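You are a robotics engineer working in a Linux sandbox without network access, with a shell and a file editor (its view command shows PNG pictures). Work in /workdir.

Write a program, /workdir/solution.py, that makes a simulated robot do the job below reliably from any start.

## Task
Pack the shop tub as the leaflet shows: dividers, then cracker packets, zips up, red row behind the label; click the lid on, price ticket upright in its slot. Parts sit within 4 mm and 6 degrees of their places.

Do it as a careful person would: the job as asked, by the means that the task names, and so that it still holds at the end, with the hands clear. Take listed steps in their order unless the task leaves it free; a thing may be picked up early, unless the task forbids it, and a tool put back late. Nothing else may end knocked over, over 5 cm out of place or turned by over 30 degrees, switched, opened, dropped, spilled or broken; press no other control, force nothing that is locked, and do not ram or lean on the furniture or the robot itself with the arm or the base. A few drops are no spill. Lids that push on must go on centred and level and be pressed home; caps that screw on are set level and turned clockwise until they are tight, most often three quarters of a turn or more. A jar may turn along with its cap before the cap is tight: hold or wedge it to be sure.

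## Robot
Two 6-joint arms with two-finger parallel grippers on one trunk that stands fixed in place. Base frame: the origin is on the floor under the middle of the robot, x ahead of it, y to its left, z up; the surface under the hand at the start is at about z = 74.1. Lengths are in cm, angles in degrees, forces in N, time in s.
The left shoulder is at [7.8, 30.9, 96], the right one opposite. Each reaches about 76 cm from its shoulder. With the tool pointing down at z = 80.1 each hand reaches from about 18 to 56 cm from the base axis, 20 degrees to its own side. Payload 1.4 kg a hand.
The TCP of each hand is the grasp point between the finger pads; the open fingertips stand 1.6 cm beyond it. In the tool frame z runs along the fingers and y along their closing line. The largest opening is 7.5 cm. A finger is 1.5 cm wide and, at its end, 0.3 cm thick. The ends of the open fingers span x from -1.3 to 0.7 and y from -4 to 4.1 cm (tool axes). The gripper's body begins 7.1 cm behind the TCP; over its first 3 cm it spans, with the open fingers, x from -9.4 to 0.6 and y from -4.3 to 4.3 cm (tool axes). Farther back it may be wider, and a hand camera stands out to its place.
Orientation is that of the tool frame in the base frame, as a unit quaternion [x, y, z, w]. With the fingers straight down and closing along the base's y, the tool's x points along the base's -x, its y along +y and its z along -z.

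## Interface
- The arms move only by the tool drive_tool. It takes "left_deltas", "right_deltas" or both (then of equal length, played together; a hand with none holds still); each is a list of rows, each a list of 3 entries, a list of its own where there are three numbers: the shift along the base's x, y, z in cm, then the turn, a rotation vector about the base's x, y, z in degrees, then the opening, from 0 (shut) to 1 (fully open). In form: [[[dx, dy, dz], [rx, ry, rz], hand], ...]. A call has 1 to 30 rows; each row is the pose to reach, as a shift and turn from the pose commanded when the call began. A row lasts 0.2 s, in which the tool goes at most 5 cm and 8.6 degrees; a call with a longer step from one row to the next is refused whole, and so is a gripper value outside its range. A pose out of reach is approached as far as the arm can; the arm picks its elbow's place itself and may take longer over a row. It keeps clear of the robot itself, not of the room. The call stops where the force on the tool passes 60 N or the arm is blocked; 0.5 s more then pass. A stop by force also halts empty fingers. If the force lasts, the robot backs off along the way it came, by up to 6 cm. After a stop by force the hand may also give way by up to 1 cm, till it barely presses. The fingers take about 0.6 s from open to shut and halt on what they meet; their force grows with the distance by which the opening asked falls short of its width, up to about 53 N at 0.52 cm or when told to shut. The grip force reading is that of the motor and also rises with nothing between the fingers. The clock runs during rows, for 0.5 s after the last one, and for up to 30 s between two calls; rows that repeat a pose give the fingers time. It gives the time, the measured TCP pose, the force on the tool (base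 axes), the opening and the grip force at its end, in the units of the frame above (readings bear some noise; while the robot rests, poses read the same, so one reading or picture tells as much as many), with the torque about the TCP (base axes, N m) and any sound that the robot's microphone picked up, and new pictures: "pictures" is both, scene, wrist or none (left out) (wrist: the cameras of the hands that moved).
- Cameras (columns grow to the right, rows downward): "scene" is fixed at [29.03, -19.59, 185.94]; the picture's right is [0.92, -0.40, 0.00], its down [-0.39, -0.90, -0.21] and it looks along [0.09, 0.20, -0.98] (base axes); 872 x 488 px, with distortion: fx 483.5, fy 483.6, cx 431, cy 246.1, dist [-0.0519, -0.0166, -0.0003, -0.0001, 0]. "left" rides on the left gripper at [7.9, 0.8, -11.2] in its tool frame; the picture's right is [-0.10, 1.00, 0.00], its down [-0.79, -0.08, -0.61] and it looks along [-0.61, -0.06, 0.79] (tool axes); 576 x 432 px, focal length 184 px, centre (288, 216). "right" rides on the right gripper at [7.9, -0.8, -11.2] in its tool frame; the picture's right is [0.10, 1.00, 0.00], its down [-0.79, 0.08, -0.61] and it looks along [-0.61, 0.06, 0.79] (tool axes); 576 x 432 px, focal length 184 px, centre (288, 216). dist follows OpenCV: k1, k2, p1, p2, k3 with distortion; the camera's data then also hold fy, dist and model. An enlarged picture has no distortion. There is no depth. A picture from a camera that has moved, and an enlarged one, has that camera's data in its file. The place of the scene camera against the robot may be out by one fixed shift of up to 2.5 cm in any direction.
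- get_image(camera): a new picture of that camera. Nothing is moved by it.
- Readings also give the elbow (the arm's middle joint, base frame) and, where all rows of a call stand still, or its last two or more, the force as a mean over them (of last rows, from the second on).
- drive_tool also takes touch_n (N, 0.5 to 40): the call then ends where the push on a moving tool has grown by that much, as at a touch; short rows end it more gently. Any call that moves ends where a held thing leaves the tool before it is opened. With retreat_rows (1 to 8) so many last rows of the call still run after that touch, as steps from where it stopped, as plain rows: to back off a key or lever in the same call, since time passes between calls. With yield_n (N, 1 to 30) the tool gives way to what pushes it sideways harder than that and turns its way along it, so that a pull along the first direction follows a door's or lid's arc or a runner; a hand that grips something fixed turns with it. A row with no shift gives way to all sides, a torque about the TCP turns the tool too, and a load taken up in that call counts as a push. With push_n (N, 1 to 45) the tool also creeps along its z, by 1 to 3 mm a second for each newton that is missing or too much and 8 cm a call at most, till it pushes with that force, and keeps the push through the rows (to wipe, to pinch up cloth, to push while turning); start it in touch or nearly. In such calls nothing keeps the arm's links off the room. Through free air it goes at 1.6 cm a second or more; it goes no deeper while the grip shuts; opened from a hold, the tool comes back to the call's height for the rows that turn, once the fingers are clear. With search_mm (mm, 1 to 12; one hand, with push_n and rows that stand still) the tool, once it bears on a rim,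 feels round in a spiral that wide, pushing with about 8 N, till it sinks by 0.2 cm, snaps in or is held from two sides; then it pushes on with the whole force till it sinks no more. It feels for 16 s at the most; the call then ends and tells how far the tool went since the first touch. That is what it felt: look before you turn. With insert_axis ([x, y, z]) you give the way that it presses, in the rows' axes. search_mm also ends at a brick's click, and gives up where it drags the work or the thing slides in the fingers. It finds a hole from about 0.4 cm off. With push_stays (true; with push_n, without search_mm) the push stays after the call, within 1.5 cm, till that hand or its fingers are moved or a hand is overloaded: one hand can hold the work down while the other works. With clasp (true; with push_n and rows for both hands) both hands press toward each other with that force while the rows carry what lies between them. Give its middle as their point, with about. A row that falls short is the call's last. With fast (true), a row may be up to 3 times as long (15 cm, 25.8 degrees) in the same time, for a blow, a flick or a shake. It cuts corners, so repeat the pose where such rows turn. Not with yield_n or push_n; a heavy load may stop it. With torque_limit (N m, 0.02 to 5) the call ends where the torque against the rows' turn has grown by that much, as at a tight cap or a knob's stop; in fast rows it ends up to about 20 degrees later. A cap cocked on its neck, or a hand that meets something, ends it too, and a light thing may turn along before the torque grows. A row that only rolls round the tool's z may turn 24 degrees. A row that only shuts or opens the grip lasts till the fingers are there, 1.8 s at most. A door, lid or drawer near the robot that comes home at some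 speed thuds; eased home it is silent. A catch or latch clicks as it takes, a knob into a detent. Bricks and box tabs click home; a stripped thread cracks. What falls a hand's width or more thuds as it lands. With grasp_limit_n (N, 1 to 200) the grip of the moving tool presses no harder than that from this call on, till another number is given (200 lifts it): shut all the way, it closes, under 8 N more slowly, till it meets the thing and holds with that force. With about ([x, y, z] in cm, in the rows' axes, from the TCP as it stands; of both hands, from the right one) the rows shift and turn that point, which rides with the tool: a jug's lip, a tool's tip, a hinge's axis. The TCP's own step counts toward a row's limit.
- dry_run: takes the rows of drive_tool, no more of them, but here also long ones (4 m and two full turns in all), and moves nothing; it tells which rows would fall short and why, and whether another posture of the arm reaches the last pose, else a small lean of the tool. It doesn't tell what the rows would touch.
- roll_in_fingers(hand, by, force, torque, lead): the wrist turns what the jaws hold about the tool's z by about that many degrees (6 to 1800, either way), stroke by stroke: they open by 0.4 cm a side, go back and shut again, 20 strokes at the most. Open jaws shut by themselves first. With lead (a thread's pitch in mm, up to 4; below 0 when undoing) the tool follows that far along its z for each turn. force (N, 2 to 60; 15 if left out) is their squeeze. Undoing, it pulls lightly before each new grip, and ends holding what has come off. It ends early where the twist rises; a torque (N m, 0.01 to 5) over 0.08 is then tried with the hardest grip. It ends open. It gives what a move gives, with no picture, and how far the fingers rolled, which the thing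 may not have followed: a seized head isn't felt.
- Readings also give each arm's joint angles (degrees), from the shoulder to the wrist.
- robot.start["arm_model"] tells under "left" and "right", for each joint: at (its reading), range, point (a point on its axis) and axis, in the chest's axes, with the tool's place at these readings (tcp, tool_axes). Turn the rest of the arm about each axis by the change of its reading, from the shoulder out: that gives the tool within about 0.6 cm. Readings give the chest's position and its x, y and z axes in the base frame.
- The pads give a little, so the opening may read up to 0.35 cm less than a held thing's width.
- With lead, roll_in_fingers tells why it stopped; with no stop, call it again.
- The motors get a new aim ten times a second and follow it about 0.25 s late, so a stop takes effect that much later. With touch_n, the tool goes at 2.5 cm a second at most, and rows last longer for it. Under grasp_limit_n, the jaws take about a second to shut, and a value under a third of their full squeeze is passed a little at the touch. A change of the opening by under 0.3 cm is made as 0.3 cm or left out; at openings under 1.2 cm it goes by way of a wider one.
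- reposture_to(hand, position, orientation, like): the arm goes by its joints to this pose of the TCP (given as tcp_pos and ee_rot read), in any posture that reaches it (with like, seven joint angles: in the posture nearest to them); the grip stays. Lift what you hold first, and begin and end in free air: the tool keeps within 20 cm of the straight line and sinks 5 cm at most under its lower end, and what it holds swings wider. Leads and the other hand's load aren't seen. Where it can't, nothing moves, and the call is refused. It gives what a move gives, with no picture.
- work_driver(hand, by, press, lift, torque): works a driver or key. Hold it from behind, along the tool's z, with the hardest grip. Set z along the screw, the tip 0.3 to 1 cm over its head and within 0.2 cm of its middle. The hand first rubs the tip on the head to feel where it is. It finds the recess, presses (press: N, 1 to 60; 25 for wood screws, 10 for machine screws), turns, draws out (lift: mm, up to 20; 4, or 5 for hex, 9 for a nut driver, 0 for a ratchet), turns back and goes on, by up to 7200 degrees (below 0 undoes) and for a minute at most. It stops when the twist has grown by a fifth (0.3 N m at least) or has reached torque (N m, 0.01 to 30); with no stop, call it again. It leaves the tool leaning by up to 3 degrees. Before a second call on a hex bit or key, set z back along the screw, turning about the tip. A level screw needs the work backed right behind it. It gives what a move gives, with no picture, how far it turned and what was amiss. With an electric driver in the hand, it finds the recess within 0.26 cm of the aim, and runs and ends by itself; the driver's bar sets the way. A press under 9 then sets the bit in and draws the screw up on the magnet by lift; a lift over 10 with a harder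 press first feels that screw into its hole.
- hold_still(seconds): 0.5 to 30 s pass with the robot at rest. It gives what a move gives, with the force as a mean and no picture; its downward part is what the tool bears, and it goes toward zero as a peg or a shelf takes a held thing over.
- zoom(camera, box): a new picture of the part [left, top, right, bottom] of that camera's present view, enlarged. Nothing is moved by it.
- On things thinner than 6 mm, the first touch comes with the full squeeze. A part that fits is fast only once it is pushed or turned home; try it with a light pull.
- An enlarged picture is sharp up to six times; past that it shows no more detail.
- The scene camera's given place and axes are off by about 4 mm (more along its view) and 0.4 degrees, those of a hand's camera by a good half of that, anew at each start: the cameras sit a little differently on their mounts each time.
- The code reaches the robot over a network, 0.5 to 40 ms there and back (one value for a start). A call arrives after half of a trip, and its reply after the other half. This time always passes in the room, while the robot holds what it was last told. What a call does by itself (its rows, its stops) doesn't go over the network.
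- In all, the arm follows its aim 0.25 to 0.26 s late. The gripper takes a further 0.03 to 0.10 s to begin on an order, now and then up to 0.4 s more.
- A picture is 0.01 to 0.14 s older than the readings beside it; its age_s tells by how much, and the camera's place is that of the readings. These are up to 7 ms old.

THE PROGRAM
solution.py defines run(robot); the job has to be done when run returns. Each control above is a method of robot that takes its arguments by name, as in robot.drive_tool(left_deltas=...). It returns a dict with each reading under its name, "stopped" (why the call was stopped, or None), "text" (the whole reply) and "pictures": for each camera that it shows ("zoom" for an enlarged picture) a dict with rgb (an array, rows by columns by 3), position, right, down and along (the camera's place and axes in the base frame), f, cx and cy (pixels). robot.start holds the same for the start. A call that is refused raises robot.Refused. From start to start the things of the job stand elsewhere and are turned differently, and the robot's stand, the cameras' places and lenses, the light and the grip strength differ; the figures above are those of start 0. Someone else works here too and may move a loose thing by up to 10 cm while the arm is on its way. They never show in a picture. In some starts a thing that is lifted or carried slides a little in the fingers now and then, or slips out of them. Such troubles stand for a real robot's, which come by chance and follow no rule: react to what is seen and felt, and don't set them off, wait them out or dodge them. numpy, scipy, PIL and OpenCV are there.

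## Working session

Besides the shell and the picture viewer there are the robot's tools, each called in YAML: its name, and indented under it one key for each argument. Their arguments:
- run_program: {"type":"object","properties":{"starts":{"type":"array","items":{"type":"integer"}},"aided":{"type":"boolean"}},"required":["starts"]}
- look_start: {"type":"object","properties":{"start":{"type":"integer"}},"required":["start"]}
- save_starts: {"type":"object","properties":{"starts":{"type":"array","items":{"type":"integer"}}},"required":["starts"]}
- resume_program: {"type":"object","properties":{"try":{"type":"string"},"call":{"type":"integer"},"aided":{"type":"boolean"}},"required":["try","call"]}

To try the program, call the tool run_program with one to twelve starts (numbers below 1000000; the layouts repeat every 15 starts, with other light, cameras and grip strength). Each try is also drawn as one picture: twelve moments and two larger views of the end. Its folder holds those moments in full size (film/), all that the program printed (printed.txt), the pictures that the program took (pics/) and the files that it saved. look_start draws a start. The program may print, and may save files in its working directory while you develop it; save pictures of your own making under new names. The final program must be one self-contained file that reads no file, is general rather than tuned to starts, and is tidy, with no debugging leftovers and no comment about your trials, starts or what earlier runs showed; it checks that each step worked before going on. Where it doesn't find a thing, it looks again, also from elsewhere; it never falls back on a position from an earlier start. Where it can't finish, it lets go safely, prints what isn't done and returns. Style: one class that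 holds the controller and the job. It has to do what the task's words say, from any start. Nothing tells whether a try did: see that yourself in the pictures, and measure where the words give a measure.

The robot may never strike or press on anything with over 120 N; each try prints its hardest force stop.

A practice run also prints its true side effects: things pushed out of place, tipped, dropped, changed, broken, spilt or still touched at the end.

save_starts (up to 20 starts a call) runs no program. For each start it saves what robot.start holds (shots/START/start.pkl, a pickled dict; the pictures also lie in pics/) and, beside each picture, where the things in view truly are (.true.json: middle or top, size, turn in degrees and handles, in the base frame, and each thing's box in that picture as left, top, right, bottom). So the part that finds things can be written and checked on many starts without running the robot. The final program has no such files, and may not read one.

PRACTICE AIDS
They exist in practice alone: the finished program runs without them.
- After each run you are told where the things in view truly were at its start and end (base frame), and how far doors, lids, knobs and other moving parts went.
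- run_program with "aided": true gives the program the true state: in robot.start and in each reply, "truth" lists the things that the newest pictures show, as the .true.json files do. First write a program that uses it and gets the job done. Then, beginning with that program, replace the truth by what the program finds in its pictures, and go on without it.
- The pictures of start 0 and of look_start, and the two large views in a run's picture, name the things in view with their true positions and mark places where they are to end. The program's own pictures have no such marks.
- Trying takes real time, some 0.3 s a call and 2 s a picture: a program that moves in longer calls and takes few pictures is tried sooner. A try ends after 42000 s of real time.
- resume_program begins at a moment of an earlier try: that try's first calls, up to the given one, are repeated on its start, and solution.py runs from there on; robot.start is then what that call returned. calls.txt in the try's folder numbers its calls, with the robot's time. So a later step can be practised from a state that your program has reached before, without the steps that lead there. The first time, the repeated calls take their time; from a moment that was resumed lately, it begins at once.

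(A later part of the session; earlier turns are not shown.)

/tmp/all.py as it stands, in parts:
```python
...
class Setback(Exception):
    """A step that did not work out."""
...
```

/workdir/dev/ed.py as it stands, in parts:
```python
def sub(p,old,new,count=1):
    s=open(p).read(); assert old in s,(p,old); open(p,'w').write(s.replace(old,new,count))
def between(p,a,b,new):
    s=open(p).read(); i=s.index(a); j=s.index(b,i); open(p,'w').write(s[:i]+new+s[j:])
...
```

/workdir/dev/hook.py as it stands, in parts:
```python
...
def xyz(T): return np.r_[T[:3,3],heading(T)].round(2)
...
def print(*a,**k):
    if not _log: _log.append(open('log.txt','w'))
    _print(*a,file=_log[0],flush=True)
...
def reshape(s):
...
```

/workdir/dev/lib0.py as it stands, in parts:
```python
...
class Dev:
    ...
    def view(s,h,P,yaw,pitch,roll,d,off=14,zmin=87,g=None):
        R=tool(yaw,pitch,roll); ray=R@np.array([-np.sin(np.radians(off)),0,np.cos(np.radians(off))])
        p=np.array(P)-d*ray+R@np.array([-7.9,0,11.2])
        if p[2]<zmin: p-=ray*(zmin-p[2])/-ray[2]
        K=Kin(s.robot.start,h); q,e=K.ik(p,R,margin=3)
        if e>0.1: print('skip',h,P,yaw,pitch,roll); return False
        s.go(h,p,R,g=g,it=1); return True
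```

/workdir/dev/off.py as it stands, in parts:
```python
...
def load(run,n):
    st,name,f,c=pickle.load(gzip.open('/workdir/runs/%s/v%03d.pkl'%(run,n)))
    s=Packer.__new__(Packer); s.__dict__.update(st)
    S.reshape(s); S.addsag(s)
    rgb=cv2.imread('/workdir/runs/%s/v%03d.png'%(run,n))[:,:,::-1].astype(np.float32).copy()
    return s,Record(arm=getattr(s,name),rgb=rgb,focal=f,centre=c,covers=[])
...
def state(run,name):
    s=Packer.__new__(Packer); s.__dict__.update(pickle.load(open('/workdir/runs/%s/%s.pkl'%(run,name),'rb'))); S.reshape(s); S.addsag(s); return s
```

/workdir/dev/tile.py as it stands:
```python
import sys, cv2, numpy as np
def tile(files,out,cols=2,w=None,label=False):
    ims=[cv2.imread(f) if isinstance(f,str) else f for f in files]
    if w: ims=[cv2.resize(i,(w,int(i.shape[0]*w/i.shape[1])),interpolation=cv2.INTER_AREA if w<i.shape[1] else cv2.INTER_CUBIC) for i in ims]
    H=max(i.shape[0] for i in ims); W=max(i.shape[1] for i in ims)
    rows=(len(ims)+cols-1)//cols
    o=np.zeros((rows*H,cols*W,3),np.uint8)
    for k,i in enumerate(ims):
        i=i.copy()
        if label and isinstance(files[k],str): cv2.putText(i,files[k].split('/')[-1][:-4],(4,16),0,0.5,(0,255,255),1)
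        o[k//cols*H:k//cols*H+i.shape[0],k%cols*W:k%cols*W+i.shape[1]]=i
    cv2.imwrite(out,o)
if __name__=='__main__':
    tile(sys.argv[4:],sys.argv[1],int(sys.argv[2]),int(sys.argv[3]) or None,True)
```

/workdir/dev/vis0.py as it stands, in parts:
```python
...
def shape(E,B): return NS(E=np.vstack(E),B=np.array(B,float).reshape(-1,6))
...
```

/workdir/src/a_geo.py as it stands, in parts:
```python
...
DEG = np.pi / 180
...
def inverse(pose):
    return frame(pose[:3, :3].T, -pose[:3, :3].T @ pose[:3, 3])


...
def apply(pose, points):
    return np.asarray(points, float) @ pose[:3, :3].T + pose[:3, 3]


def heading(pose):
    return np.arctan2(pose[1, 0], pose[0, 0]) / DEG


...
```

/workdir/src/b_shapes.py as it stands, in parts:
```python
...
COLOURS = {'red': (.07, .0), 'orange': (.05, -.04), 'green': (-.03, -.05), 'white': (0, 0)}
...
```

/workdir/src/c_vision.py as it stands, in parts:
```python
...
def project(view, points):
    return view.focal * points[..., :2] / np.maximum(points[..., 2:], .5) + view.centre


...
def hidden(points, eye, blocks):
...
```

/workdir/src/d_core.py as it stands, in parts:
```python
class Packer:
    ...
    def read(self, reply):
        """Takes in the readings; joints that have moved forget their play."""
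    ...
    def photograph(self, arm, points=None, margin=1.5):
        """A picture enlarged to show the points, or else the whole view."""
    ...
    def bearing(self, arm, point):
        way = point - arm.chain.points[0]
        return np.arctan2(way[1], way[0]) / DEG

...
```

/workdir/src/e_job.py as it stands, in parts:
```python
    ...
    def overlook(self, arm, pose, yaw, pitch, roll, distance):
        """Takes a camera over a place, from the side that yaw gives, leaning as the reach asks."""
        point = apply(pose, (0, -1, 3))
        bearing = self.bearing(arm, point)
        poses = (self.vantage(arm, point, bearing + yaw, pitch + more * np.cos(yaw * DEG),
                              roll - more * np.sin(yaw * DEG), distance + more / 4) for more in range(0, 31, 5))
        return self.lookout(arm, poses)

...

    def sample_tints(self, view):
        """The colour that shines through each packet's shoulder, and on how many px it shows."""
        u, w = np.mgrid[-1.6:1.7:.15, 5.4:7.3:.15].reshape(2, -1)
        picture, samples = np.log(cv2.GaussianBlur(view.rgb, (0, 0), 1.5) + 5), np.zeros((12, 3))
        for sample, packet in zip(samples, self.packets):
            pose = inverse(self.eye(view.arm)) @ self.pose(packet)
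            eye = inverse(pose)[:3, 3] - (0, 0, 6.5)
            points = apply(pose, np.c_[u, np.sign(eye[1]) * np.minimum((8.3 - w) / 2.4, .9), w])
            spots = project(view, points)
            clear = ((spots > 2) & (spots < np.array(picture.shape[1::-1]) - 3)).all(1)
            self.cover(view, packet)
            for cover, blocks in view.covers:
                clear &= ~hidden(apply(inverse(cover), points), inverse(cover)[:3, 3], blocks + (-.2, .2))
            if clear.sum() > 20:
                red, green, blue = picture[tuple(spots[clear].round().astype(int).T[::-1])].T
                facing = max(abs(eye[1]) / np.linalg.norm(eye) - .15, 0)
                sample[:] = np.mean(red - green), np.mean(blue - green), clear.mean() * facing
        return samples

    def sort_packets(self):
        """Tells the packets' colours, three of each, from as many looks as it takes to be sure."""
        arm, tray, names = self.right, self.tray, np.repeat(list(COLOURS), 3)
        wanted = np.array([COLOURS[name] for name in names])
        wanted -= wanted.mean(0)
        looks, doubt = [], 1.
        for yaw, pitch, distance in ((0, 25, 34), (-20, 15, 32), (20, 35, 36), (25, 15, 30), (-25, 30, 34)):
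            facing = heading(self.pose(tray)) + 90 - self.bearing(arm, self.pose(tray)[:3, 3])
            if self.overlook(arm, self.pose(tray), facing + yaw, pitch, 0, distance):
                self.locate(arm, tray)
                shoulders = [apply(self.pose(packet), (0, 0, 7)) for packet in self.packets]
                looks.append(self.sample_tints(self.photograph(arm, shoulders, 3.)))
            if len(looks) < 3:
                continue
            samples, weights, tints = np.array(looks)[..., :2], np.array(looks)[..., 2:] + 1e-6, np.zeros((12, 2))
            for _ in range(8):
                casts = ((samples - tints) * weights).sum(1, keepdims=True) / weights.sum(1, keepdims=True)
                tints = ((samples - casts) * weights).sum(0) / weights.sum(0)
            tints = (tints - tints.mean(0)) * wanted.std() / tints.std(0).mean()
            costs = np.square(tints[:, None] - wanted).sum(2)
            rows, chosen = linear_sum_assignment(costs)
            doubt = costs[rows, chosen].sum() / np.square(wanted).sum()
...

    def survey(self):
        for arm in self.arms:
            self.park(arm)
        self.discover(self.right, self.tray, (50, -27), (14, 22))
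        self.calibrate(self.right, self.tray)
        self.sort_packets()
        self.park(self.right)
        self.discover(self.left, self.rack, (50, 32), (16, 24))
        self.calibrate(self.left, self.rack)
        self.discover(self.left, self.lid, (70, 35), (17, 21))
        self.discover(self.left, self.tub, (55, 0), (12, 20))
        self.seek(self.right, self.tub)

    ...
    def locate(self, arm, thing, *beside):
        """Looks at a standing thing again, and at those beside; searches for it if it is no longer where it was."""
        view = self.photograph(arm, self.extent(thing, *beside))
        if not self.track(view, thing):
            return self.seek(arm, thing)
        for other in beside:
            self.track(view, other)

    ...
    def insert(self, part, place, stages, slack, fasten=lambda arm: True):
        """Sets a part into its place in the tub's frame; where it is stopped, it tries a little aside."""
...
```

```bash
cd /workdir && cat dev/col.py; echo ------; cat dev/col3.py; echo ------; cat dev/off.py; echo -----; cat dev/ed.py; echo ----; cat dev/hook.py; echo ----; cat dev/e6.py; ls runs | tail -30
```

```text
import sys,re; sys.path.insert(0,'/workdir/dev')
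from off import *
def looks(run):
    L=open('/workdir/runs/%s/log.txt'%run).read().split('=== STEP 1 ')[0]
    ns={int(n) for n in re.findall(r'  v(\d+) ',L)}
    return [load(run,n) for n in range(1,max(ns)) if n not in ns]
RUNS=[d.split('/')[-1] for d in sorted(glob.glob('/workdir/runs/068_*'))]
TRUE=np.array([p.name.split()[0] for p in state('068_start138','s00').packets])
def solve(looks):
    names=np.repeat(list(COLOURS),3); wanted=np.array([COLOURS[n] for n in names]); wanted=wanted-wanted.mean(0)
    samples, weights, tints = np.array(looks)[..., :2], np.array(looks)[..., 2:] + 1e-6, np.zeros((12, 2))
    for _ in range(8):
        casts = ((samples - tints) * weights).sum(1, keepdims=True) / weights.sum(1, keepdims=True)
        tints = ((samples - casts) * weights).sum(0) / weights.sum(0)
    raw=tints-tints.mean(0)
    return raw,weights
if __name__=='__main__':
    print(TRUE); o=np.concatenate([np.where(TRUE==c)[0] for c in COLOURS]); print(o)
    for run in RUNS:
        Ls=[s.sample_tints(v) for s,v in looks(run)]; t,w=solve(Ls)
        print(run[-3:],len(Ls),' | '.join(' '.join('%3.0f,%3.0f'%tuple(1000*t[k]) for k in o[3*c:3*c+3]) for c in range(4)))
        if run.endswith('143'):
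            for l in Ls: print('     ',' | '.join(' '.join('%3.0f,%3.0f/%.1f'%(*(1000*(l[k,:2]-np.average(l[:,:2],0,l[:,2]))),l[k,2]) for k in o[3*c:3*c+3]) for c in range(2)))
------
import pickle,numpy as np,cv2,sys
D=pickle.load(open('/tmp/col.pkl','rb')); o=[2,4,9,0,7,11,1,6,8,3,5,10]
u,w=np.mgrid[-2.4:2.41:.1,3:8.21:.1]
def look(X,F,lo,hi,reg):
    m=(X[...,3]>0)&(np.abs(u)<1.65); lum=X[...,:3].mean(-1); C=X[...,[0,2]]-X[...,1:2]
    Z=[(w>lo)&(w<hi),(w>7.45)&(w<8.15)]; V=np.concatenate([C,lum[...,None],lum[...,None]**2],-1).astype(float)
    G=[[V[k][m[k]&z] for z in Z] for k in range(12)]
    P=np.vstack([g-g.mean(0) for p in G for g in p if len(g)]); co=np.linalg.lstsq(P[:,2:2+reg],P[:,:2],rcond=None)[0]
    out=np.zeros((12,3))
    for k,(a,b) in enumerate(G):
        if min(len(a),len(b))>30:
            d=a.mean(0)-b.mean(0); out[k]=*(d[:2]-d[2:2+reg]@co),len(a)/500*max(F[k]-.15,0)
    return out
for lo,hi,reg in ((5.4,7,2),(5.4,7,1),(6,7,1),(5.4,7,0)):
    print(lo,hi,reg); M=[];M1=[]
    for run in D:
        L=np.array([look(*x,lo,hi,reg) for x in D[run][:3]]); t=(L[...,:2]*L[...,2:]).sum(0)/L[...,2:].sum(0)
        h=np.degrees(np.arctan2(t[:,1],t[:,0])); a=np.hypot(*t.T)*1000; M.append(h[o[:3]].min()-h[o[3:6]].max())
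        H=np.degrees(np.arctan2(L[...,1],L[...,0])); M1.append((H[:,o[:3]].min(1)-H[:,o[3:6]].max(1)).min())
        if reg==1 and lo==5.4: print(run[-3:],' | '.join(' '.join('%4.0f/%3.0f'%(h[k],a[k]) for k in o[3*c:3*c+3]) for c in range(4)))
    print('  margin',np.round(M),'single',np.round(M1))
------
"""offline helpers: import solution (dev build) and load saved views"""
import sys,gzip,pickle,numpy as np,cv2,os
sys.path.insert(0,'/workdir'); sys.path.insert(0,'/workdir/dev')
import types
S=types.ModuleType('S')
import glob
src=''.join(open(f).read() for f in sorted(glob.glob('/workdir/src/*.py')))+open('/workdir/dev/hook.py').read()
exec(compile(src,'solution','exec'),S.__dict__)
S.print=print
globals().update({k:v for k,v in S.__dict__.items() if not k.startswith('__') and k!='print'})
from tile import tile
def load(run,n):
    st,name,f,c=pickle.load(gzip.open('/workdir/runs/%s/v%03d.pkl'%(run,n)))
    s=Packer.__new__(Packer); s.__dict__.update(st)
    S.reshape(s); S.addsag(s)
    rgb=cv2.imread('/workdir/runs/%s/v%03d.png'%(run,n))[:,:,::-1].astype(np.float32).copy()
    return s,Record(arm=getattr(s,name),rgb=rgb,focal=f,centre=c,covers=[])
def canvas(v,g=.75): return np.clip(255*(v.rgb[:,:,::-1]/255)**g,0,255).astype(np.uint8).copy()
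def state(run,name):
    s=Packer.__new__(Packer); s.__dict__.update(pickle.load(open('/workdir/runs/%s/%s.pkl'%(run,name),'rb'))); S.reshape(s); S.addsag(s); return s
-----
def sub(p,old,new,count=1):
    s=open(p).read(); assert old in s,(p,old); open(p,'w').write(s.replace(old,new,count))
def between(p,a,b,new):
    s=open(p).read(); i=s.index(a); j=s.index(b,i); open(p,'w').write(s[:i]+new+s[j:])
A,B,C,D,E=('/workdir/src/%s.py'%n for n in ('a_geo','b_shapes','c_vision','d_core','e_job'))
----

# ================================================================ dev hooks
import pickle, time, traceback, os
np.set_printoptions(precision=2, suppress=True, linewidth=200)
def xyz(T): return np.r_[T[:3,3],heading(T)].round(2)
def six(T):
    e=untwist(T); return np.r_[e[:3],e[3:]/DEG].round(2)
def draw(im,view,shape,pose):
    e=visible(view,shape,pose)
    if not len(e): return
    x,n,sc,_=outline(view,e,pose); y,_,q=match(view,e,pose,3)
    for a,b,m,qq,w,s in zip(x,y,n,q,e[:,WEIGHT],sc):
        t=np.array([-m[1],m[0]])*2; c=(0,255,0) if qq>.3*w and np.linalg.norm(a-b)<max(1.2,.05*s) else (0,0,255)
        cv2.line(im,tuple(((a-t)*16).astype(int)),tuple(((a+t)*16).astype(int)),c,1,cv2.LINE_AA,4)
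_print=print; _log=[]
def print(*a,**k):
    if not _log: _log.append(open('log.txt','w'))
    _print(*a,file=_log[0],flush=True)
def say(*a): print(*a); _print(*a)
def reshape(s):
    if hasattr(s,'level'):
        for a in s.arms: s.mean[a.base[2]]-=s.mean[s.level[0]]*(1+s.mean[s.scale[0]])
        J=np.eye(len(s.mean)); J[s.level[0]]=0
        for a in s.arms: J[a.base[2],s.level[0]]=-1
        s.covariance=J@s.covariance@J.T; del s.level
        for p in [s.site]+[getattr(t,'origin',None) for t in s.things]:
            if p is not None: p[2,3]=74
    M={'tub':tub_model,'rack':rack_model,'tray':tray_model,'lid':lid_model,'ticket':ticket_model,'short divider':short_model,'long divider':long_model}; C={}
    for t in s.things:
        k=t.name if t.name in M else 'p'
        if k=='tub' and t.hull[2,1]>10: t.shape=placed(lid_model(),shift(z=LID.seat),[(-TUB.length,TUB.length,-TUB.width,TUB.width,0,TUB.height)]); continue
        if k not in C: C[k]=M.get(k,packet_model)()
        t.shape=C[k]; t.__dict__.setdefault('fallen',False)
        if k in('ticket','short divider','long divider'): t.shapes=C[k],M[k](False); t.shape=t.shapes[t.fallen]
        else: t.shapes=[t.shape]*2
def addsag(s):
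    for a in s.arms:
        if not hasattr(a,'sag'): a.sag=s.unknown([1,.6,.5,.5,.4,.4]); a.slots=np.r_[a.slots,a.sag]
class Dev(Packer):
    n=0; verbose=True
    def state(s):
        return {k:v for k,v in s.__dict__.items() if k not in('robot',)}
    def photograph(s,arm,*a,**k):
        v=Packer.photograph(s,arm,*a,**k); s.n+=1; v.n=s.n
        v.im=v.rgb[:,:,::-1].astype(np.uint8); cv2.imwrite('v%03d.png'%s.n,v.im); v.im=np.clip(255*(v.im/255)**.75,0,255).astype(np.uint8)
        st=s.state(); st['covariance']=st['covariance'].astype(np.float64)
        import gzip; pickle.dump((st,arm.name,v.focal,v.centre),gzip.open('v%03d.pkl'%s.n,'wb',1))
        return v
    def measure(s,view,thing,*a,**k):
        f=Packer.measure(s,view,thing,*a,**k); s._f=f; s._all=getattr(s,'_all',[])[-3:]+[f]; return f
    def track(s,view,thing):
        e0=inverse(s.eye(view.arm))@s.pose(thing); s._all=[]; ok=Packer.track(s,view,thing); A=s._all
        f=s._f if ok else A[0]; s.note(view,thing,f,ok,e0,'JOLT' if ok and f is not A[0] else 'track'); s._all=[]; return ok
    def note(s,view,thing,f,ok,e0,what):
        s.cover(view,thing); draw(view.im,view,s.whole(thing),f.pose); cv2.imwrite('o%03d.jpg'%view.n,view.im)
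        f.view=None; s._f=None
        print('  v%03d %s %s %s %s sc %.2f n %.0f sur %.1f d'%(view.n,view.arm.name[0],what,thing.name,'ok' if ok else 'FAIL',f.score,f.agreed,f.surprise),six(inverse(e0)@f.pose),'f %.0f'%view.focal)
    def update(s,arm,thing,found):
        Packer.update(s,arm,thing,found); s._f=found
    def candidate(s,view,thing,*a,**k):
        t=time.time(); f,p=Packer.candidate(s,view,thing,*a,**k); s.note(view,thing,f,True,f.pose,'cand %.1fs %s'%(time.time()-t,xyz(p))); return f,p
    def read(s,reply):
        Packer.read(s,reply); s.now=reply['time_s']
        odd=[l for l in reply.get('text','').split('\n') if l.strip() and not l.startswith(('time_s','left_','right_','chest','heard','stopped','picture')) and 'joints allow' not in l]
        if odd and reply is not s.robot.start: print('#TEXT',' | '.join(odd)[:300])
    def drive(s,arm,path,grip=None,**o):
        goal=forward(arm.chain,path[-1])@arm.rest; r=Packer.drive(s,arm,path,grip,**o)
        if s.verbose: print('t%.1f %s'%(s.now,arm.name[0]),s.pose(arm)[:3,3].round(2),'err',np.r_[arm.reading[:3,3]-goal[:3,3],turn_vector(arm.reading[:3,:3]@goal[:3,:3].T)/DEG].round(2),'w',arm.width,'F',arm.force,{k:v for k,v in o.items() if k!='insert_axis'} or '',(r or '')[:75],s.heard)
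        return r
    def make_out(s,views,part,middle,extent):
        t=time.time(); b=Packer.make_out(s,views,part,middle,extent); F=s.__dict__.pop('fits',[b,b]); i=[x is b for x in F].index(True); mid=lambda p:apply(p,part.hull.mean(1))
        print('# made out',part.name,'v',s.n,mid(b.pose).round(1),'yaw %.0f tilt %.0f'%(heading(b.pose),np.degrees(np.arccos(b.pose[2,2]))),'M %.2f flip %.2f next %.2f'%(b.merit,F[i^1].merit,max([x.merit for x in F if np.linalg.norm(mid(x.pose)-mid(b.pose))>2],default=0)),'%.0fs'%(time.time()-t))
        for v in views: draw(v.im,v,part.shape,inverse(v.eye)@b.pose); cv2.imwrite('o%03d.jpg'%v.n,v.im)
        V=[Record(rgb=v.rgb.astype(np.uint8),focal=v.focal,centre=v.centre,covers=v.covers,eye=v.eye) for v in views]
        pickle.dump((s.state(),part,middle,extent,V),open('hunt%03d.pkl'%s.n,'wb')); return b
    def safest(s,part,holds,*a):
        t=time.time(); r=Packer.safest(s,part,holds,*a)
        print('# safest risk %.1f'%r[0],r[1] and (r[1].name,'cost %.2f op %.1f'%(r[2].cost,r[2].opening),r[2].grasp[:3,3].round(1),'z',(s.pose(part)@r[2].grasp)[:3,2].round(2)),'%.0fs'%(time.time()-t)); return r
    def make_room(s,part):
        r=Packer.make_room(s,part); print('# make_room',r); return r
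    def hunt(s,part):
        Packer.hunt(s,part); s.save('hunted%d'%s.robot.calls)
    def lose(s,part):
        say('SLIP at step',getattr(s,'step',0),part.name,'t',s.now,xyz(s.pose(part))); print(traceback.format_exc()); Packer.lose(s,part); s.save('slip%d'%s.robot.calls)
    def debug(s,*a): print(*a)
    def miss(s,part,goal):
        m=Packer.miss(s,part,goal); print('   miss',six(inverse(s.pose(s.tub)@goal)@s.pose(part)),'own',s.mean[part.slots]/sigmas(1,1)); return m
    def attempt(s,step):
        def logged():
            try: return step()
            except Exception as e: print(traceback.format_exc()); say('SETBACK step',s.step,repr(e)); raise
        return Packer.attempt(s,logged)
    def report(s):
        sd=np.sqrt(np.diag(s.covariance))
        print('scale %.4f %.4f'%(s.mean[s.scale[0]],sd[s.scale[0]]))
        for a in s.arms:
            print(a.name,'off',s.mean[a.offset],sd[a.offset],'sag',s.mean[a.sag],'base',s.mean[a.base],'seat',s.mean[a.seat]/sigmas(1,1),sd[a.seat]/sigmas(1,1))
        for t in (s.tub,s.rack,s.tray,s.lid): print(t.name,xyz(s.pose(t)))
    def save(s,name):
        pickle.dump(s.state(),open(name+'.pkl','wb')); print('SAVED',name,'t',s.now,'call',s.robot.calls)
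    @classmethod
    def load(cls,robot,path):
        s=cls.__new__(cls); s.__dict__.update(pickle.load(open(path,'rb'))); s.robot=robot; reshape(s); addsag(s); s.read(robot.start); return s
class Counting:
    def __init__(s,robot): s.r=robot; s.start=robot.start; s.Refused=robot.Refused; s.calls=0
    def __getattr__(s,k):
        def f(**o): s.calls+=1; return getattr(s.r,k)(**o)
        return f
def resume(robot,run,name):
    import re
    s=Dev.load(robot,'/workdir/runs/%s/%s.pkl'%(run,name))
    m=re.search(r'SAVED %s t \S+ call (\d+)'%name,open('/workdir/runs/%s/log.txt'%run).read()); robot.calls=int(m.group(1)) if m else 0
    return s
def play(s,first=0,last=99):
    for i,(name,step) in enumerate(s.steps()):
        if first<=i<=last:
            print('=== STEP',i,name); s.step=i
            if s.attempt(step) is not None: s.save('fail'); say('GAVE UP at',i,name); break
            s.save('s%02d'%i)
    s.report(); say('done t %.0f pics %d'%(s.now,s.n))
def audit(s):
    T={}
    for c in ('scene','left','right'):
        for t in s.robot.get_image(camera=c).get('truth') or []: T[(t['name'],*np.round(t['centre'],0))]=t
    T=list(T.values()); tub=[t for t in T if t['name']=='shop tub']
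    if not tub: return
    tub=tub[0]; k=1+s.mean[s.scale[0]]; B=inverse(shift(*tub['centre'])@turn(W,tub['yaw'])); worst={}
    for t in T:
        p=apply(B,t['centre'])/k+(0,0,TUB.height/2); n=t['name']; yaw=(t['yaw']-tub['yaw']+45)%90-45
        if 'packet' in n: G=[(u*TUB.cell,(list(COLOURS).index(n.split()[0])-1.5)*TUB.row,TUB.floor+4.23) for u in(-1,0,1)]; n='packet'
        elif 'short' in n: G=[(u*TUB.groove,0,TUB.floor+2.65) for u in(-1,1)]
        elif 'long' in n: G=[(0,u*TUB.row,TUB.floor+2.65) for u in(-1,0,1)]
        elif 'lid' in n: G=[(0,0,LID.seat+LID.top/2)]
        elif 'ticket' in n: G=[(0,0,LID.seat+LID.floor+TICKET.height/2)]
        else: continue
        d=min((p-g for g in G),key=np.linalg.norm); print('  audit',t['name'],d,'yaw %.1f tilt %.1f'%(yaw,t['tilt']))
        w=worst.setdefault(n.split()[-1][:3] if 'div' not in n else 'div',[0,0,0,0]); w[0]+=1; w[1:]=np.maximum(w[1:],(np.linalg.norm(d),abs(yaw),t['tilt']))
    say('AUDIT',' '.join('%s%d %.2f y%.0f t%.0f;'%(n,*w) for n,w in worst.items()))
def run(robot):
    t=time.time(); robot=Counting(robot)
    try: experiment(robot)
    except Exception: print(traceback.format_exc()); say(traceback.format_exc()[-300:])
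    say('real %.0f s'%(time.time()-t))
def auto(robot,cls=None):
    import re,glob
    best=None
    for f in sorted(glob.glob('/workdir/runs/*/log.txt')):
        for name,t,c in re.findall(r'SAVED (\w+) t (\S+) call (\d+)',open(f).read()):
            if abs(float(t)-robot.start['time_s'])<3 and os.path.exists(f[:-7]+name+'.pkl'):
                st=pickle.load(open(f[:-7]+name+'.pkl','rb'))
                if 'left' not in st: continue
                d=sum(np.abs(st[a].joints-np.array(robot.start[a+'_joint angles'])[JOINTS]).sum() for a in('left','right'))+abs(float(t)-robot.start['time_s'])*.1
                if best is None or d<best[0]: best=d,f.split('/')[-2],name
    say('resume',best); s=resume(robot,*best[1:])
    if cls: s.__class__=cls
    fresh=Packer.__new__(Packer); fresh.mean,fresh.covariance=np.zeros(0),np.zeros((0,0)); fresh.left,fresh.right,fresh.things=s.left,s.right,[]; fresh.prepare_job()
    for k,v in fresh.__dict__.items(): s.__dict__.setdefault(k,v)
    for t in s.things:
        f=next(f for f in fresh.things if t.name.endswith(f.name))
        for k,v in f.__dict__.items():
            if k not in t.__dict__ or k in('enough','post','rolls','opening','release','squeeze','bite'): setattr(t,k,v)
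    s.resumed=best[2]; return s
----
class D3(Dev):
    when=None
    def drive(s,arm,path,grip=None,**o):
        if s.when is not None and s.carried(arm) is not None:
            n,frac=s.when; s.when=(n-1,frac) if n else None
            if n==0:
                k=max(1,int(len(path)*frac)); path=list(path)+[path[-1]]*6
                if k>12: Dev.drive(s,arm,path[:k-8]); path=path[k-8:]; k=8
                rows=[]
                for i,j in enumerate(path[:k+3]):
                    p=forward(arm.chain,j)@arm.rest; rows.append([(p[:3,3]-arm.reading[:3,3]).tolist(),(turn_vector(p[:3,:3]@arm.reading[:3,:3].T)/DEG).tolist(),(.15+arm.width/7.5)*(i>=k)])
                arm.grip=rows[-1][2]; s.read(s.robot.drive_tool(**{arm.name+'_deltas':rows},pictures='none',fast=True))
                raise Slipped('x')
        return Dev.drive(s,arm,path,grip,**o)
    def truth(s,part):
        T=[t for c in ('scene','left','right') for t in s.robot.get_image(camera=c).get('truth') or [] if all(w in t['name'] for w in part.name.split())]
        k=1+s.mean[s.scale[0]]; tub=[t for t in s.robot.get_image(camera='scene').get('truth') or [] if t['name']=='shop tub']
        if not T or not tub: return
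        mid=(apply(s.pose(part),part.hull.mean(1))-apply(s.pose(s.tub),(0,0,TUB.height/2)))*k+tub[0]['centre']
        t=min(T,key=lambda t:np.linalg.norm(mid-t['centre'])); print('# truth err',(mid-t['centre']).round(1),'yaw',t['yaw'],'tilt',t['tilt'],'' if np.linalg.norm(mid-t['centre'])<1.2 else sorted({(*t['centre'],t['yaw'],t['tilt']) for t in T}))
    def hunt(s,part):
        if s.now>getattr(s,'limit',1e9): raise TimeoutError
        try: Dev.hunt(s,part)
        finally: s.truth(part)
def drops(s,steps,first=0,last=99,rng=None):
    rng=rng or np.random.default_rng(int(np.asarray(s.robot.start['pictures']['scene']['rgb']).sum())); out=[]
    steps=[int(rng.choice(k)) for k in steps]
    for i,(name,step) in enumerate(s.steps()):
        if first<=i<=last:
            print('=== STEP',i,name); s.step=i; t=s.now
            if i in steps: s.when=w=(int(rng.choice([0,1,1,1,2])),round(rng.uniform(.1,1),2)); print('# drop',w)
            s.limit=t+1100
            try: r=s.attempt(step)
            except TimeoutError: r=True
            s.when=None
            if i in steps or r: out.append('%d:%.0fs%s'%(i,s.now-t,' FAIL' if r else ''))
            s.save(('fail%02d' if r else 's%02d')%i)
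            if r: break
    s.report(); _print(*out); audit(s)
def say(*a):
    print(*a)
    if not a[0].startswith(('SLIP','SETB')): _print(*a)
def experiment(robot):
    if robot.start['time_s']>5:
        s=auto(robot,D3); s.when=None; drops(s,[],s.step,s.step,np.random.default_rng(0))
    else: drops(D3(robot),[range(7,19)])
063_start96
063_start97
063_start98
063_start99
064_start111
064_start115
064_start123
064_start124
064_start125
064_start126
064_start131
064_start132
064_start133
064_start134
064_start137
065_start115
066_start131
067_start115
068_start138
068_start139
068_start141
068_start142
068_start143
068_start144
068_start145
068_start150
068_start151
068_start153
068_start156
068_start160
```

```bash
cd /workdir && cat dev/col2.py; ls /tmp/col.pkl; python3 dev/col3.py; grep -n "COLOURS\|linear_sum" src/*.py
```

```text
from col import *
import sys
def sample(s,view,blur=1.2):
    u, w = np.mgrid[-2.4:2.41:.1, 3:8.21:.1].reshape(2, -1)
    pic=np.log(cv2.GaussianBlur(view.rgb,(0,0),blur)+5); out=np.zeros((12,len(u),4)); F=np.zeros(12)
    for k,packet in enumerate(s.packets):
        pose = inverse(s.eye(view.arm)) @ s.pose(packet)
        eye = inverse(pose)[:3, 3] - (0, 0, 6.5)
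        points = apply(pose, np.c_[u, np.sign(eye[1]) * np.minimum((8.3 - w) / 2.4, .9), w])
        spots = project(view, points)
        clear = ((spots > 2) & (spots < np.array(pic.shape[1::-1]) - 3)).all(1)
        s.cover(view, packet)
        for cover, blocks in view.covers:
            clear &= ~hidden(apply(inverse(cover), points), inverse(cover)[:3, 3], blocks + (-.2, .2))
        out[k,clear,:3]=pic[tuple(spots[clear].round().astype(int).T[::-1])]; out[k,clear,3]=1; F[k]=abs(eye[1])/np.linalg.norm(eye)
    return out.reshape(12,49,53,4).astype(np.float32),F
D=pickle.load(open('/tmp/col.pkl','rb')) if os.path.exists('/tmp/col.pkl') else {}
for d in sorted(glob.glob('/workdir/runs/%s_*'%sys.argv[1])):
    run=d.split('/')[-1]; D[run]=[sample(s,v) for s,v in looks(run)]
pickle.dump(D,open('/tmp/col.pkl','wb'))
/tmp/col.pkl
5.4 7 2
  margin [12. 14. 11. 14. 12. 16. 13. 14. 15. 14. 15. 14.] single [  10.   11.    7.   -4. -113.   -4.  -26.   -2.   11.   13.    9.    6.]
5.4 7 1
138   11/ 68   11/ 63   14/ 57 |   -4/ 46   -2/ 65   -1/ 49 | -101/ 39 -106/ 41 -105/ 42 |  -23/ 11  -21/ 13  -31/  4
139   -7/ 59   -7/ 50   -0/ 50 |  -24/ 38  -20/ 60  -19/ 48 | -103/ 33 -107/ 30 -107/ 37 |  -46/ 11  -40/ 13  -37/  4
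141   10/118    8/110   14/ 91 |   -5/ 74   -3/104   -3/ 77 | -103/ 67 -108/ 75 -108/ 80 |  -32/ 20  -29/ 20 -105/  3
142   -3/106   -4/ 93    3/ 78 |  -18/ 66  -19/ 93  -18/ 65 | -110/ 57 -115/ 59 -115/ 72 |  -40/ 16  -36/ 21 -121/  5
143  -16/ 69  -16/ 63  -13/ 57 |  -31/ 54  -31/ 70  -27/ 50 | -114/ 48 -117/ 46 -116/ 50 |  -53/ 15  -57/ 17  -61/  4
144  -13/ 56  -13/ 47  -10/ 41 |  -30/ 40  -28/ 52  -28/ 42 | -106/ 31 -110/ 32 -112/ 36 |  -50/ 11  -51/ 12  -58/  6
145   -1/ 58    0/ 58    0/ 55 |  -14/ 50  -15/ 61  -16/ 43 | -105/ 40 -108/ 43 -107/ 40 |  -38/ 12  -41/ 12  -52/  5
150   -6/ 47   -5/ 44   -0/ 39 |  -23/ 37  -20/ 46  -19/ 36 | -104/ 30 -109/ 29 -108/ 31 |  -45/ 10  -41/ 10  -52/  5
151  -10/ 75   -9/ 72   -7/ 60 |  -26/ 56  -25/ 72  -24/ 43 | -114/ 51 -118/ 53 -116/ 51 |  -47/ 12  -43/ 13 -123/  1
153  -17/ 71  -17/ 63  -11/ 54 |  -33/ 51  -33/ 71  -31/ 49 | -111/ 48 -115/ 49 -115/ 50 |  -55/ 14  -53/ 16  -68/  4
156  -12/ 77  -12/ 76   -7/ 66 |  -28/ 70  -27/ 77  -28/ 58 | -111/ 55 -116/ 59 -115/ 57 |  -44/ 16  -44/ 14 -118/  3
160   -4/ 47   -3/ 50   -4/ 49 |  -19/ 46  -19/ 53  -20/ 33 | -110/ 36 -113/ 39 -111/ 32 |  -46/ 10  -43/  9  -63/  4
  margin [12. 12. 11. 14. 11. 15. 13. 13. 14. 13. 15. 15.] single [  10.   10.    7.   -3. -111.   -6.  -24.   -4.    9.   12.    8.    6.]
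6 7 1
  margin [11. 11. 11. 14. 11. 14. 14. 14. 15. 13. 15. 15.] single [  9.   9.   8.   7. -28.   5.  -5.   4.  11.  11.  10.  10.]
5.4 7 0
  margin [14. 14. 12. 13. 11. 15. 13. 14. 16. 13. 15. 13.] single [ 11.  13.  -7.   7. -52.   2. -17.   0.   8.   4.  13.   4.]
src/a_geo.py:15:from scipy.optimize import linear_sum_assignment
src/b_shapes.py:26:COLOURS = {'red': (.07, .0), 'orange': (.05, -.04), 'green': (-.03, -.05), 'white': (0, 0)}
src/e_job.py:103:        arm, tray, names = self.right, self.tray, np.repeat(list(COLOURS), 3)
src/e_job.py:104:        wanted = np.array([COLOURS[name] for name in names])
src/e_job.py:121:            rows, chosen = linear_sum_assignment(costs)
src/e_job.py:810:        for row, colour in enumerate(COLOURS):
```

```bash
cd /workdir && cat > /tmp/e.py <<'EOF'
import sys; sys.path.insert(0,'/workdir/dev')
from ed import *
between(E,"    def sample_tints","    def survey",'''    def sample_tints(self, view):
        """How much redder and bluer each packet's filled shoulder is than its empty top, times a weight, and that."""
        u, w = np.mgrid[-1.6:1.65:.1, 5.5:8.15:.1].reshape(2, -1)
        picture, samples = np.log(cv2.GaussianBlur(view.rgb, (0, 0), 1.2) + 5), np.zeros((12, 3))
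        tints = picture[..., ::2] - picture[..., 1:2]
        for sample, packet in zip(samples, self.packets):
            pose = inverse(self.eye(view.arm)) @ self.pose(packet)
            eye = inverse(pose)[:3, 3] - (0, 0, 6.5)
            points = apply(pose, np.c_[u, np.sign(eye[1]) * np.minimum((8.3 - w) / 2.4, .9), w])
            spots = project(view, points)
            clear = ((spots > 2) & (spots < np.array(picture.shape[1::-1]) - 3)).all(1)
            self.cover(view, packet)
            for cover, blocks in view.covers:
                clear &= ~hidden(apply(inverse(cover), points), inverse(cover)[:3, 3], blocks + (-.2, .2))
            shoulder, top = (tints[tuple(spots[clear & zone].round().astype(int).T[::-1])]
                             for zone in (w < 6.95, w > 7.45))
            if min(len(shoulder), len(top)) > 30:
                facing = max(abs(eye[1]) / np.linalg.norm(eye) - .15, 0)
                sample[:] = np.r_[shoulder.mean(0) - top.mean(0), 1] * facing * len(shoulder) / len(u)
        return samples

    def sort_packets(self):
        """Tells the packets' colours, three of each, from as many looks as it takes to set them clearly apart."""
        arm, tray, looks, clarity = self.right, self.tray, [], 0
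        for yaw, pitch, distance in ((0, 25, 34), (-20, 15, 32), (20, 35, 36), (25, 15, 30), (-25, 30, 34)):
            facing = heading(self.pose(tray)) + 90 - self.bearing(arm, self.pose(tray)[:3, 3])
            if clarity < 1 and self.overlook(arm, self.pose(tray), facing + yaw, pitch, 0, distance):
                self.locate(arm, tray)
                shoulders = [apply(self.pose(packet), (0, 0, 7)) for packet in self.packets]
                looks.append(self.sample_tints(self.photograph(arm, shoulders, 3.)))
            if len(looks) < 3:
                continue
            red, blue, weight = np.sum(looks, axis=0).T
            depth, hue = (np.hypot(red, blue) + 1e-9) / (weight + 1e-6), np.arctan2(-blue, red) / DEG
            white, rest = np.split(np.argsort(depth), [3])
            rest = rest[np.argsort(hue[rest])]
            for k, colour in zip([*rest, *white], np.repeat(COLOURS, 3)):
                self.packets[k].name = colour + ' packet'
            clarity = min(*np.diff(hue[rest])[2::3] / (7, 30), np.log(depth[rest].min() / depth[white].max()) / .4,
                          weight.min() / .05)
        if clarity < .3:
            raise Setback('the packets\\' colours could not be told')

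''')
sub(A,"from scipy.optimize import linear_sum_assignment\n","")
sub(B,"COLOURS = {'red': (.07, .0), 'orange': (.05, -.04), 'green': (-.03, -.05), 'white': (0, 0)}","COLOURS = 'red', 'orange', 'green', 'white'")
EOF
python3 /tmp/e.py && cat > dev/col4.py <<'EOF'
import sys,re; sys.path.insert(0,'/workdir/dev')
from off import *
def looks(run):
    L=open('/workdir/runs/%s/log.txt'%run).read().split('=== STEP 1 ')[0]
    ns={int(n) for n in re.findall(r'  v(\d+) ',L)}
    return [load(run,n) for n in range(1,max(ns)) if n not in ns]
for d in sorted(glob.glob('/workdir/runs/%s_*'%sys.argv[1])):
    run=d.split('/')[-1]; L=[s.sample_tints(v) for s,v in looks(run)]
    red, blue, weight = np.sum(L[:3], axis=0).T
    depth, hue = (np.hypot(red, blue) + 1e-9) / (weight + 1e-6), np.arctan2(-blue, red) / DEG
    white, rest = np.split(np.argsort(depth), [3]); rest = rest[np.argsort(hue[rest])]
    print(run,len(L),[sorted(map(int,x)) for x in np.r_[rest,white].reshape(4,3)],np.diff(hue[rest])[2::3]/(7,30),'%.2f %.2f'%(np.log(depth[rest].min() / depth[white].max()) / .4,weight.min()/.05))
EOF
python3 dev/col4.py 068
```

```text
068_start138 5 [[2, 4, 9], [0, 7, 11], [1, 6, 8], [3, 5, 10]] [1.94 3.15] 2.24 10.05
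068_start139 3 [[2, 4, 9], [0, 7, 11], [1, 6, 8], [3, 5, 10]] [2.05 2.48] 1.38 10.43
068_start141 5 [[2, 4, 9], [0, 7, 11], [1, 6, 8], [3, 5, 10]] [1.68 3.18] 1.89 10.16
068_start142 3 [[2, 4, 9], [0, 7, 11], [1, 6, 8], [3, 5, 10]] [1.88 2.91] 1.78 9.64
068_start143 5 [[2, 4, 9], [0, 7, 11], [1, 6, 8], [3, 5, 10]] [1.54 2.47] 1.45 9.23
068_start144 3 [[2, 4, 9], [0, 7, 11], [1, 6, 8], [3, 5, 10]] [2.19 2.39] 1.77 8.97
068_start145 5 [[2, 4, 9], [0, 7, 11], [1, 6, 8], [3, 5, 10]] [1.84 2.82] 2.49 9.60
068_start150 3 [[2, 4, 9], [0, 7, 11], [1, 6, 8], [3, 5, 10]] [2.02 2.75] 2.94 9.61
068_start151 3 [[2, 4, 9], [0, 7, 11], [1, 6, 8], [3, 5, 10]] [2.27 2.75] 1.88 9.95
068_start153 5 [[2, 4, 9], [0, 7, 11], [1, 6, 8], [3, 5, 10]] [1.89 2.38] 1.74 10.10
068_start156 3 [[2, 4, 9], [0, 7, 11], [1, 6, 8], [3, 5, 10]] [2.17 2.58] 1.91 10.00
068_start160 4 [[2, 4, 9], [0, 7, 11], [1, 6, 8], [3, 5, 10]] [1.92 2.78] 2.29 9.69
```

```bash
cd /workdir && cat dev/lg.sh; sh dev/lg.sh 068_start145 20 1 45 | cut -c1-200; grep -n "SAVED s19\|SAVED s18" runs/068_start145/log.txt
```

```text
#!/bin/sh
# lg.sh run step from to
awk "/=== STEP $2 /,/=== STEP $(($2+1)) /" /workdir/runs/$1/log.txt | grep -E "^(t[0-9]|  v|   miss|SET|SLIP|#)" | sed -E 's/ err \[[^]]*\]//; s/stopped in row.*/STOP/; s/ +/ /g; s/ f [0-9]+$//; s/[{}'"'"']//g' | sed -n "${3:-1},${4:-999}p" | cut -c1-150
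t844.9 r [ 27.95 -25.09 105.96] w 1.04 F [-0.4 0.9 -0.4] 
t848.6 l [ 51.8 35.72 104.15] w 7.5 F [-1.1 -0.9 -0.1] 
 v239 l cand 3.0s [ 77.53 38. 74.27 -115.35] lid ok sc 1.00 n 116 sur 1.2 d [0. 0. 0. 0. 0. 0.]
 v240 l cand 1.1s [ 77.45 38.01 74.33 -115.34] lid ok sc 1.00 n 116 sur 2.0 d [0. 0. 0. 0. 0. 0.]
t861.7 l [52.72 35.56 85.95] w 2.1 F [1.4 0.5 0.9] 
 v241 l JOLT rack ok sc 0.95 n 94 sur 4.1 d [ 0.23 -0.5 0.29 0.09 -0.02 -0.8 ]
t864.5 l [52.52 35.09 79.41] w 2.1 F [-0.1 0.3 0.1] 
t866.3 l [52.21 35.12 77.45] w 2.1 F [-2. -0.4 0.3] touch_n: 12 STOP
t867.2 l [52.18 35.08 77.22] w 2.09 F [-3.1 -0.1 11.3] touch_n: 12 
t868.7 l [52.28 35.03 83.27] w 2.1 F [-1.1 -0.6 -0.4] 
t876.5 l [52.37 35.26 86.17] w 2.1 F [-0.8 -0.1 -0.9] 
 v242 l track rack ok sc 0.96 n 95 sur 1.0 d [-0.09 0.12 0.14 0.22 0.09 0.15]
t877.8 l [52.25 35.4 79.31] w 2.1 F [0. 0.9 0.2] 
t879.6 l [52.29 35.14 77.36] w 2.1 F [1.2 0.3 3.2] touch_n: 12 STOP
t880.4 l [52.22 35.26 77.21] w 2.1 F [-2.4 -0.4 10.3] touch_n: 12 
t882.0 l [52.24 35.23 83.24] w 2.1 F [ 1. -1. 0.1] 
t890.0 l [52.48 35.18 86.16] w 2.1 F [1.2 0.3 1. ] 
 v243 l track rack ok sc 0.96 n 95 sur 0.6 d [-0.02 0.07 0.11 0.16 0.04 0.07]
t891.2 l [52.27 35.45 79.13] w 2.1 F [-0.5 -0.5 -0.3] 
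t892.9 l [52.28 35.15 77.19] w 2.09 F [ 0.4 1. 11.2] touch_n: 12 
t894.4 l [52.33 35. 83.5 ] w 2.1 F [-1.9 -1. -0.1] 
t902.3 l [52.31 35.08 86.14] w 2.1 F [-1.9 -0.3 -1.1] 
 v244 l track rack ok sc 0.96 n 95 sur 0.6 d [-0.11 0.11 0.06 0.17 0.11 0.05]
t903.5 l [52.19 35.31 79.2 ] w 2.1 F [ 1.1 -0.1 -0.3] 
t905.1 l [52.27 35.22 77.17] w 2.1 F [-3. -0.2 9.7] touch_n: 12 
t906.6 l [52.39 35.23 83.33] w 2.1 F [-2.2 -0.8 0. ] 
t914.5 l [52.46 35.15 86.22] w 2.1 F [-1.7 0.1 1.1] 
 v245 l track rack ok sc 0.96 n 95 sur 0.2 d [ 0.01 -0.02 0.05 0. 0.03 0.03]
t915.8 l [52.11 35.31 79.28] w 2.1 F [0.8 0.8 0. ] 
t917.4 l [52.26 35.18 77.17] w 2.1 F [-2.8 -0.1 9.7] touch_n: 12 
t918.9 l [52.35 35. 83.22] w 2.1 F [-0.8 0.3 0.1] 
t926.7 l [52.28 35.19 86.2 ] w 2.1 F [-0.8 -0.2 -0.6] 
 v246 l track rack ok sc 0.96 n 95 sur 0.3 d [-0.02 0.09 0.05 0.15 0.04 0.05]
t927.9 l [52.45 35.53 79.23] w 2.1 F [-0.4 -0.1 0.5] 
t929.5 l [52.24 35.22 77.14] w 2.1 F [-4. 0.1 9.7] touch_n: 12 
t931.0 l [52.15 35.04 83.35] w 2.1 F [-1.3 0.6 -0.7] 
t938.9 l [52.43 35.08 85.91] w 2.1 F [ 1.7 0.4 -0.2] 
 v247 l track rack ok sc 0.96 n 95 sur 0.6 d [0. 0.13 0.08 0.23 0.01 0.06]
t940.1 l [52.34 35.33 79.37] w 2.1 F [0.2 0.4 0.9] 
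t942.0 l [52.23 35.33 77.38] w 2.1 F [-1.4 -0.6 0.8] touch_n: 12 STOP
t943.2 l [52.24 35.34 77.24] w 2.1 F [-3.6 0. 1.5] touch_n: 12 STOP
t944.0 l [52.31 35.18 77.17] w 2.11 F [-1.9 0.4 7.4] touch_n: 12 
t945.7 l [52.36 35.12 83.37] w 2.1 F [-1.4 -1. -0.8] 
t953.7 l [52.28 35.28 86.16] w 2.1 F [ 1. -0.4 -0.2] 
 v248 l track rack ok sc 0.95 n 94 sur 0.8 d [ 0.1 0.12 0.03 0.2 -0.06 0.05]
819:SAVED s18 t 839.0 call 543
821:SAVED s19 t 839.0 call 543
```

```bash
cd /workdir && cat > /tmp/t.py <<'EOF'
import sys,re; sys.path.insert(0,'/workdir/dev')
from off import *
for d in sorted(glob.glob('/workdir/runs/06[48]_*')):
    run=d.split('/')[-1]
    for n in ('s21','fail21'):
        if os.path.exists(d+'/'+n+'.pkl'):
            s=state(run,n); g=s.ticket.grasp; print(run,n,g[0,0].round(2),g[:3,2].round(2),'base head %.0f'%heading(s.ticket.base),'tub',xyz(s.pose(s.tub)))
EOF
python3 /tmp/t.py; sh dev/lg.sh 068_start160 21 1 40
```

```text
064_start111 s21 -0.97 [ 0.26  0.   -0.97] base head 0 tub [ 37.3   -2.7   73.92 -91.12]
064_start123 s21 0.97 [-0.26  0.   -0.97] base head 180 tub [ 34.97  -1.42  74.06 -90.44]
064_start124 s21 -0.97 [ 0.26  0.   -0.97] base head 0 tub [ 37.08  -1.19  73.93 -89.17]
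064_start125 s21 0.97 [-0.26  0.   -0.97] base head 180 tub [ 37.31  -1.75  73.91 -89.21]
064_start126 s21 -0.97 [ 0.26  0.   -0.97] base head 0 tub [ 37.37  -1.4   73.92 -90.11]
064_start131 s21 -0.97 [ 0.26  0.   -0.97] base head 0 tub [ 36.63  -1.34  74.01 -89.82]
064_start132 s21 0.97 [-0.26  0.   -0.97] base head 180 tub [ 36.87  -1.54  73.97 -89.63]
064_start133 s21 -0.97 [ 0.26  0.   -0.97] base head 0 tub [ 35.5   -1.05  73.95 -89.34]
064_start134 s21 -0.97 [ 0.26  0.   -0.97] base head 0 tub [ 36.79  -1.38  73.92 -89.81]
064_start137 s21 -0.97 [ 0.26  0.   -0.97] base head 0 tub [ 36.74  -1.48  73.99 -89.33]
068_start138 s21 0.97 [-0.26  0.   -0.97] base head 180 tub [ 34.02  -0.75  73.76 -90.32]
068_start139 s21 -0.97 [ 0.26  0.   -0.97] base head 0 tub [ 37.33  -2.06  73.99 -89.18]
068_start141 s21 -0.97 [ 0.26  0.   -0.97] base head 0 tub [ 36.15  -2.11  73.99 -95.31]
068_start142 s21 -0.97 [ 0.26  0.   -0.97] base head 0 tub [ 36.94   0.24  73.93 -88.79]
068_start143 s21 0.97 [-0.26  0.   -0.97] base head 180 tub [ 37.25  -1.64  73.98 -90.58]
068_start144 s21 -0.97 [ 0.26  0.   -0.97] base head 0 tub [ 37.3   -1.61  73.92 -89.76]
068_start150 s21 0.97 [-0.26  0.   -0.97] base head 180 tub [ 37.27  -1.48  74.   -89.89]
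068_start151 s21 -0.97 [ 0.26  0.   -0.97] base head 0 tub [ 37.3   -1.7   73.93 -90.74]
068_start153 s21 0.97 [-0.26  0.   -0.97] base head 180 tub [ 35.18   1.04  73.9  -90.39]
068_start156 s21 -0.97 [ 0.26  0.   -0.97] base head 0 tub [ 37.2   -1.32  73.94 -90.76]
068_start160 s21 -0.97 [ 0.26  0.   -0.97] base head 0 tub [ 37.1   -2.33  73.86 -90.69]
t1570.6 l [34.21 32.17 83.88] w 2.1 F [1.1 0.2 0.6] snap
 v381 l track rack ok sc 0.72 n 79 sur 0.5 d [ 0. 0.07 0.11 0.2 0.01 -0.03]
t1572.8 l [34.36 32.13 81.66] w 2.1 F [-0.8 0.1 -0.3] snap
t1574.2 l [34.3 32.14 79.09] w 2.1 F [0.2 1.3 0.2] touch_n: 12 snap
t1575.4 l [34.26 32.05 79.08] w 0.1 F [-0.4 0.1 0. ] grasp_limit_n: 200 snap
t1576.9 l [34.23 32.18 85.98] w 0.1 F [ 0.4 -0.1 -0.5] snap
t1582.5 l [37.48 -2.19 92.28] w 0.1 F [ 0.8 -0.9 -0.2] snap
 v382 r track tub ok sc 0.82 n 87 sur 1.7 d [ 0.18 -0.17 -0.02 0.05 -0.02 0.2 ]
 v382 r track ticket ok sc 0.97 n 32 sur 0.7 d [ 0.12 0.07 0.02 0.06 0.24 -0.41]
t1583.8 l [37.27 -2.24 91.61] w 0.1 F [ 1. -1.2 -0.3] touch_n: 8 snap
 v383 r track tub ok sc 0.82 n 87 sur 0.2 d [ 0.02 -0.01 0.01 0.01 -0.01 0.01]
 v383 r track ticket ok sc 1.00 n 34 sur 0.2 d [ 0.04 0.03 0.06 0.02 -0.04 -0.09]
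 v384 l track tub ok sc 0.65 n 66 sur 1.4 d [-0.22 0.14 -0.1 0.08 0.21 0.1 ]
 v384 l track ticket ok sc 1.00 n 27 sur 0.1 d [-0.01 -0. 0. 0.09 0.04 0.07]
 miss [ 0.14 0.11 0.04 0.16 0.22 -0.38] own [ 0.1 0.01 0.05 0.06 0.48 -0.38]
SETBACK step 21 Setback("a place is out of the left arms reach")
t1586.6 l [36.99 -2.15 92.1 ] w 0.1 F [ 0.9 -0.8 0.1] snap
 v385 r track tub ok sc 0.83 n 88 sur 0.1 d [ 0.01 -0. 0. 0.01 -0.02 -0.01]
 v385 r track ticket ok sc 0.97 n 34 sur 0.4 d [ 0.01 -0.02 -0.05 -0.07 0.04 -0.04]
t1587.9 l [37.1 -2.19 91.83] w 0.1 F [ 1.8 -0.5 1.1] touch_n: 8 snap
 v386 r track tub ok sc 0.83 n 87 sur 0.1 d [ 0.01 -0. 0. 0.01 -0.01 -0.01]
 v386 r track ticket ok sc 0.97 n 32 sur 0.1 d [-0. -0.02 -0.02 -0.04 0.02 -0.03]
 v387 l JOLT tub ok sc 0.64 n 64 sur 1.2 d [-0.25 0.01 -0.08 0.01 0.12 0.13]
 v387 l track ticket ok sc 1.00 n 27 sur 0.1 d [-0.01 0. -0. 0.05 0.03 0.04]
 miss [ 0.18 -0.02 0.16 0.09 0.04 -0.22] own [ 0.1 0.01 0.01 0.08 0.56 -0.4 ]
t1589.8 l [37.15 -2.32 91.27] w 0.1 F [-1.7 1.2 -0.6] touch_n: 8 snap
 v388 r JOLT tub ok sc 0.83 n 87 sur 0.2 d [ 0.18 0.02 -0. 0.01 -0.02 -0.1 ]
 v388 r track ticket ok sc 1.00 n 31 sur 0.8 d [-0.1 0.07 0.09 0.1 0.06 0.02]
 v389 l track tub ok sc 0.65 n 68 sur 4.4 d [-0.37 0.2 -0.19 0.06 0.38 0.17]
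 v389 l track ticket ok sc 1.00 n 27 sur 0.1 d [-0.01 0. -0. 0.04 0.02 0.04]
 miss [-0.08 -0.04 0.31 0.46 -0.32 0.27] own [ 0.09 0.01 0.02 0.1 0.62 -0.4 ]
t1591.5 l [37.09 -2.54 91.16] w 0.1 F [ 2.3 -1.5 0.6] touch_n: 8 snap
 v390 r track tub ok sc 0.83 n 87 sur 0.1 d [ 0. -0.01 0. 0.01 -0.02 0. ]
 v390 r track ticket ok sc 0.90 n 28 sur 0.1 d [-0.01 0.01 0.03 0.02 -0.01 -0.03]
 v391 l JOLT tub ok sc 0.84 n 88 sur 0.3 d [ 0.04 0.09 -0.04 -0.02 -0.04 -0.1 ]
 v391 l track ticket ok sc 1.00 n 27 sur 0.0 d [-0.01 0. -0. 0.03 0.02 0.03]
 miss [-0.02 -0.09 0.01 0.19 0.03 0.33] own [ 0.09 0.01 0.01 0.11 0.63 -0.4 ]
SETBACK step 21 Setback("a place is out of the left arms reach")
t1595.1 l [37.24 -2.15 91.81] w 0.1 F [ 1. -1.3 -0.2] snap
 v392 r track tub ok sc 0.99 n 104 sur 3.1 d [-0.03 -0.07 -0.01 0.04 -0.05 0.06]
```

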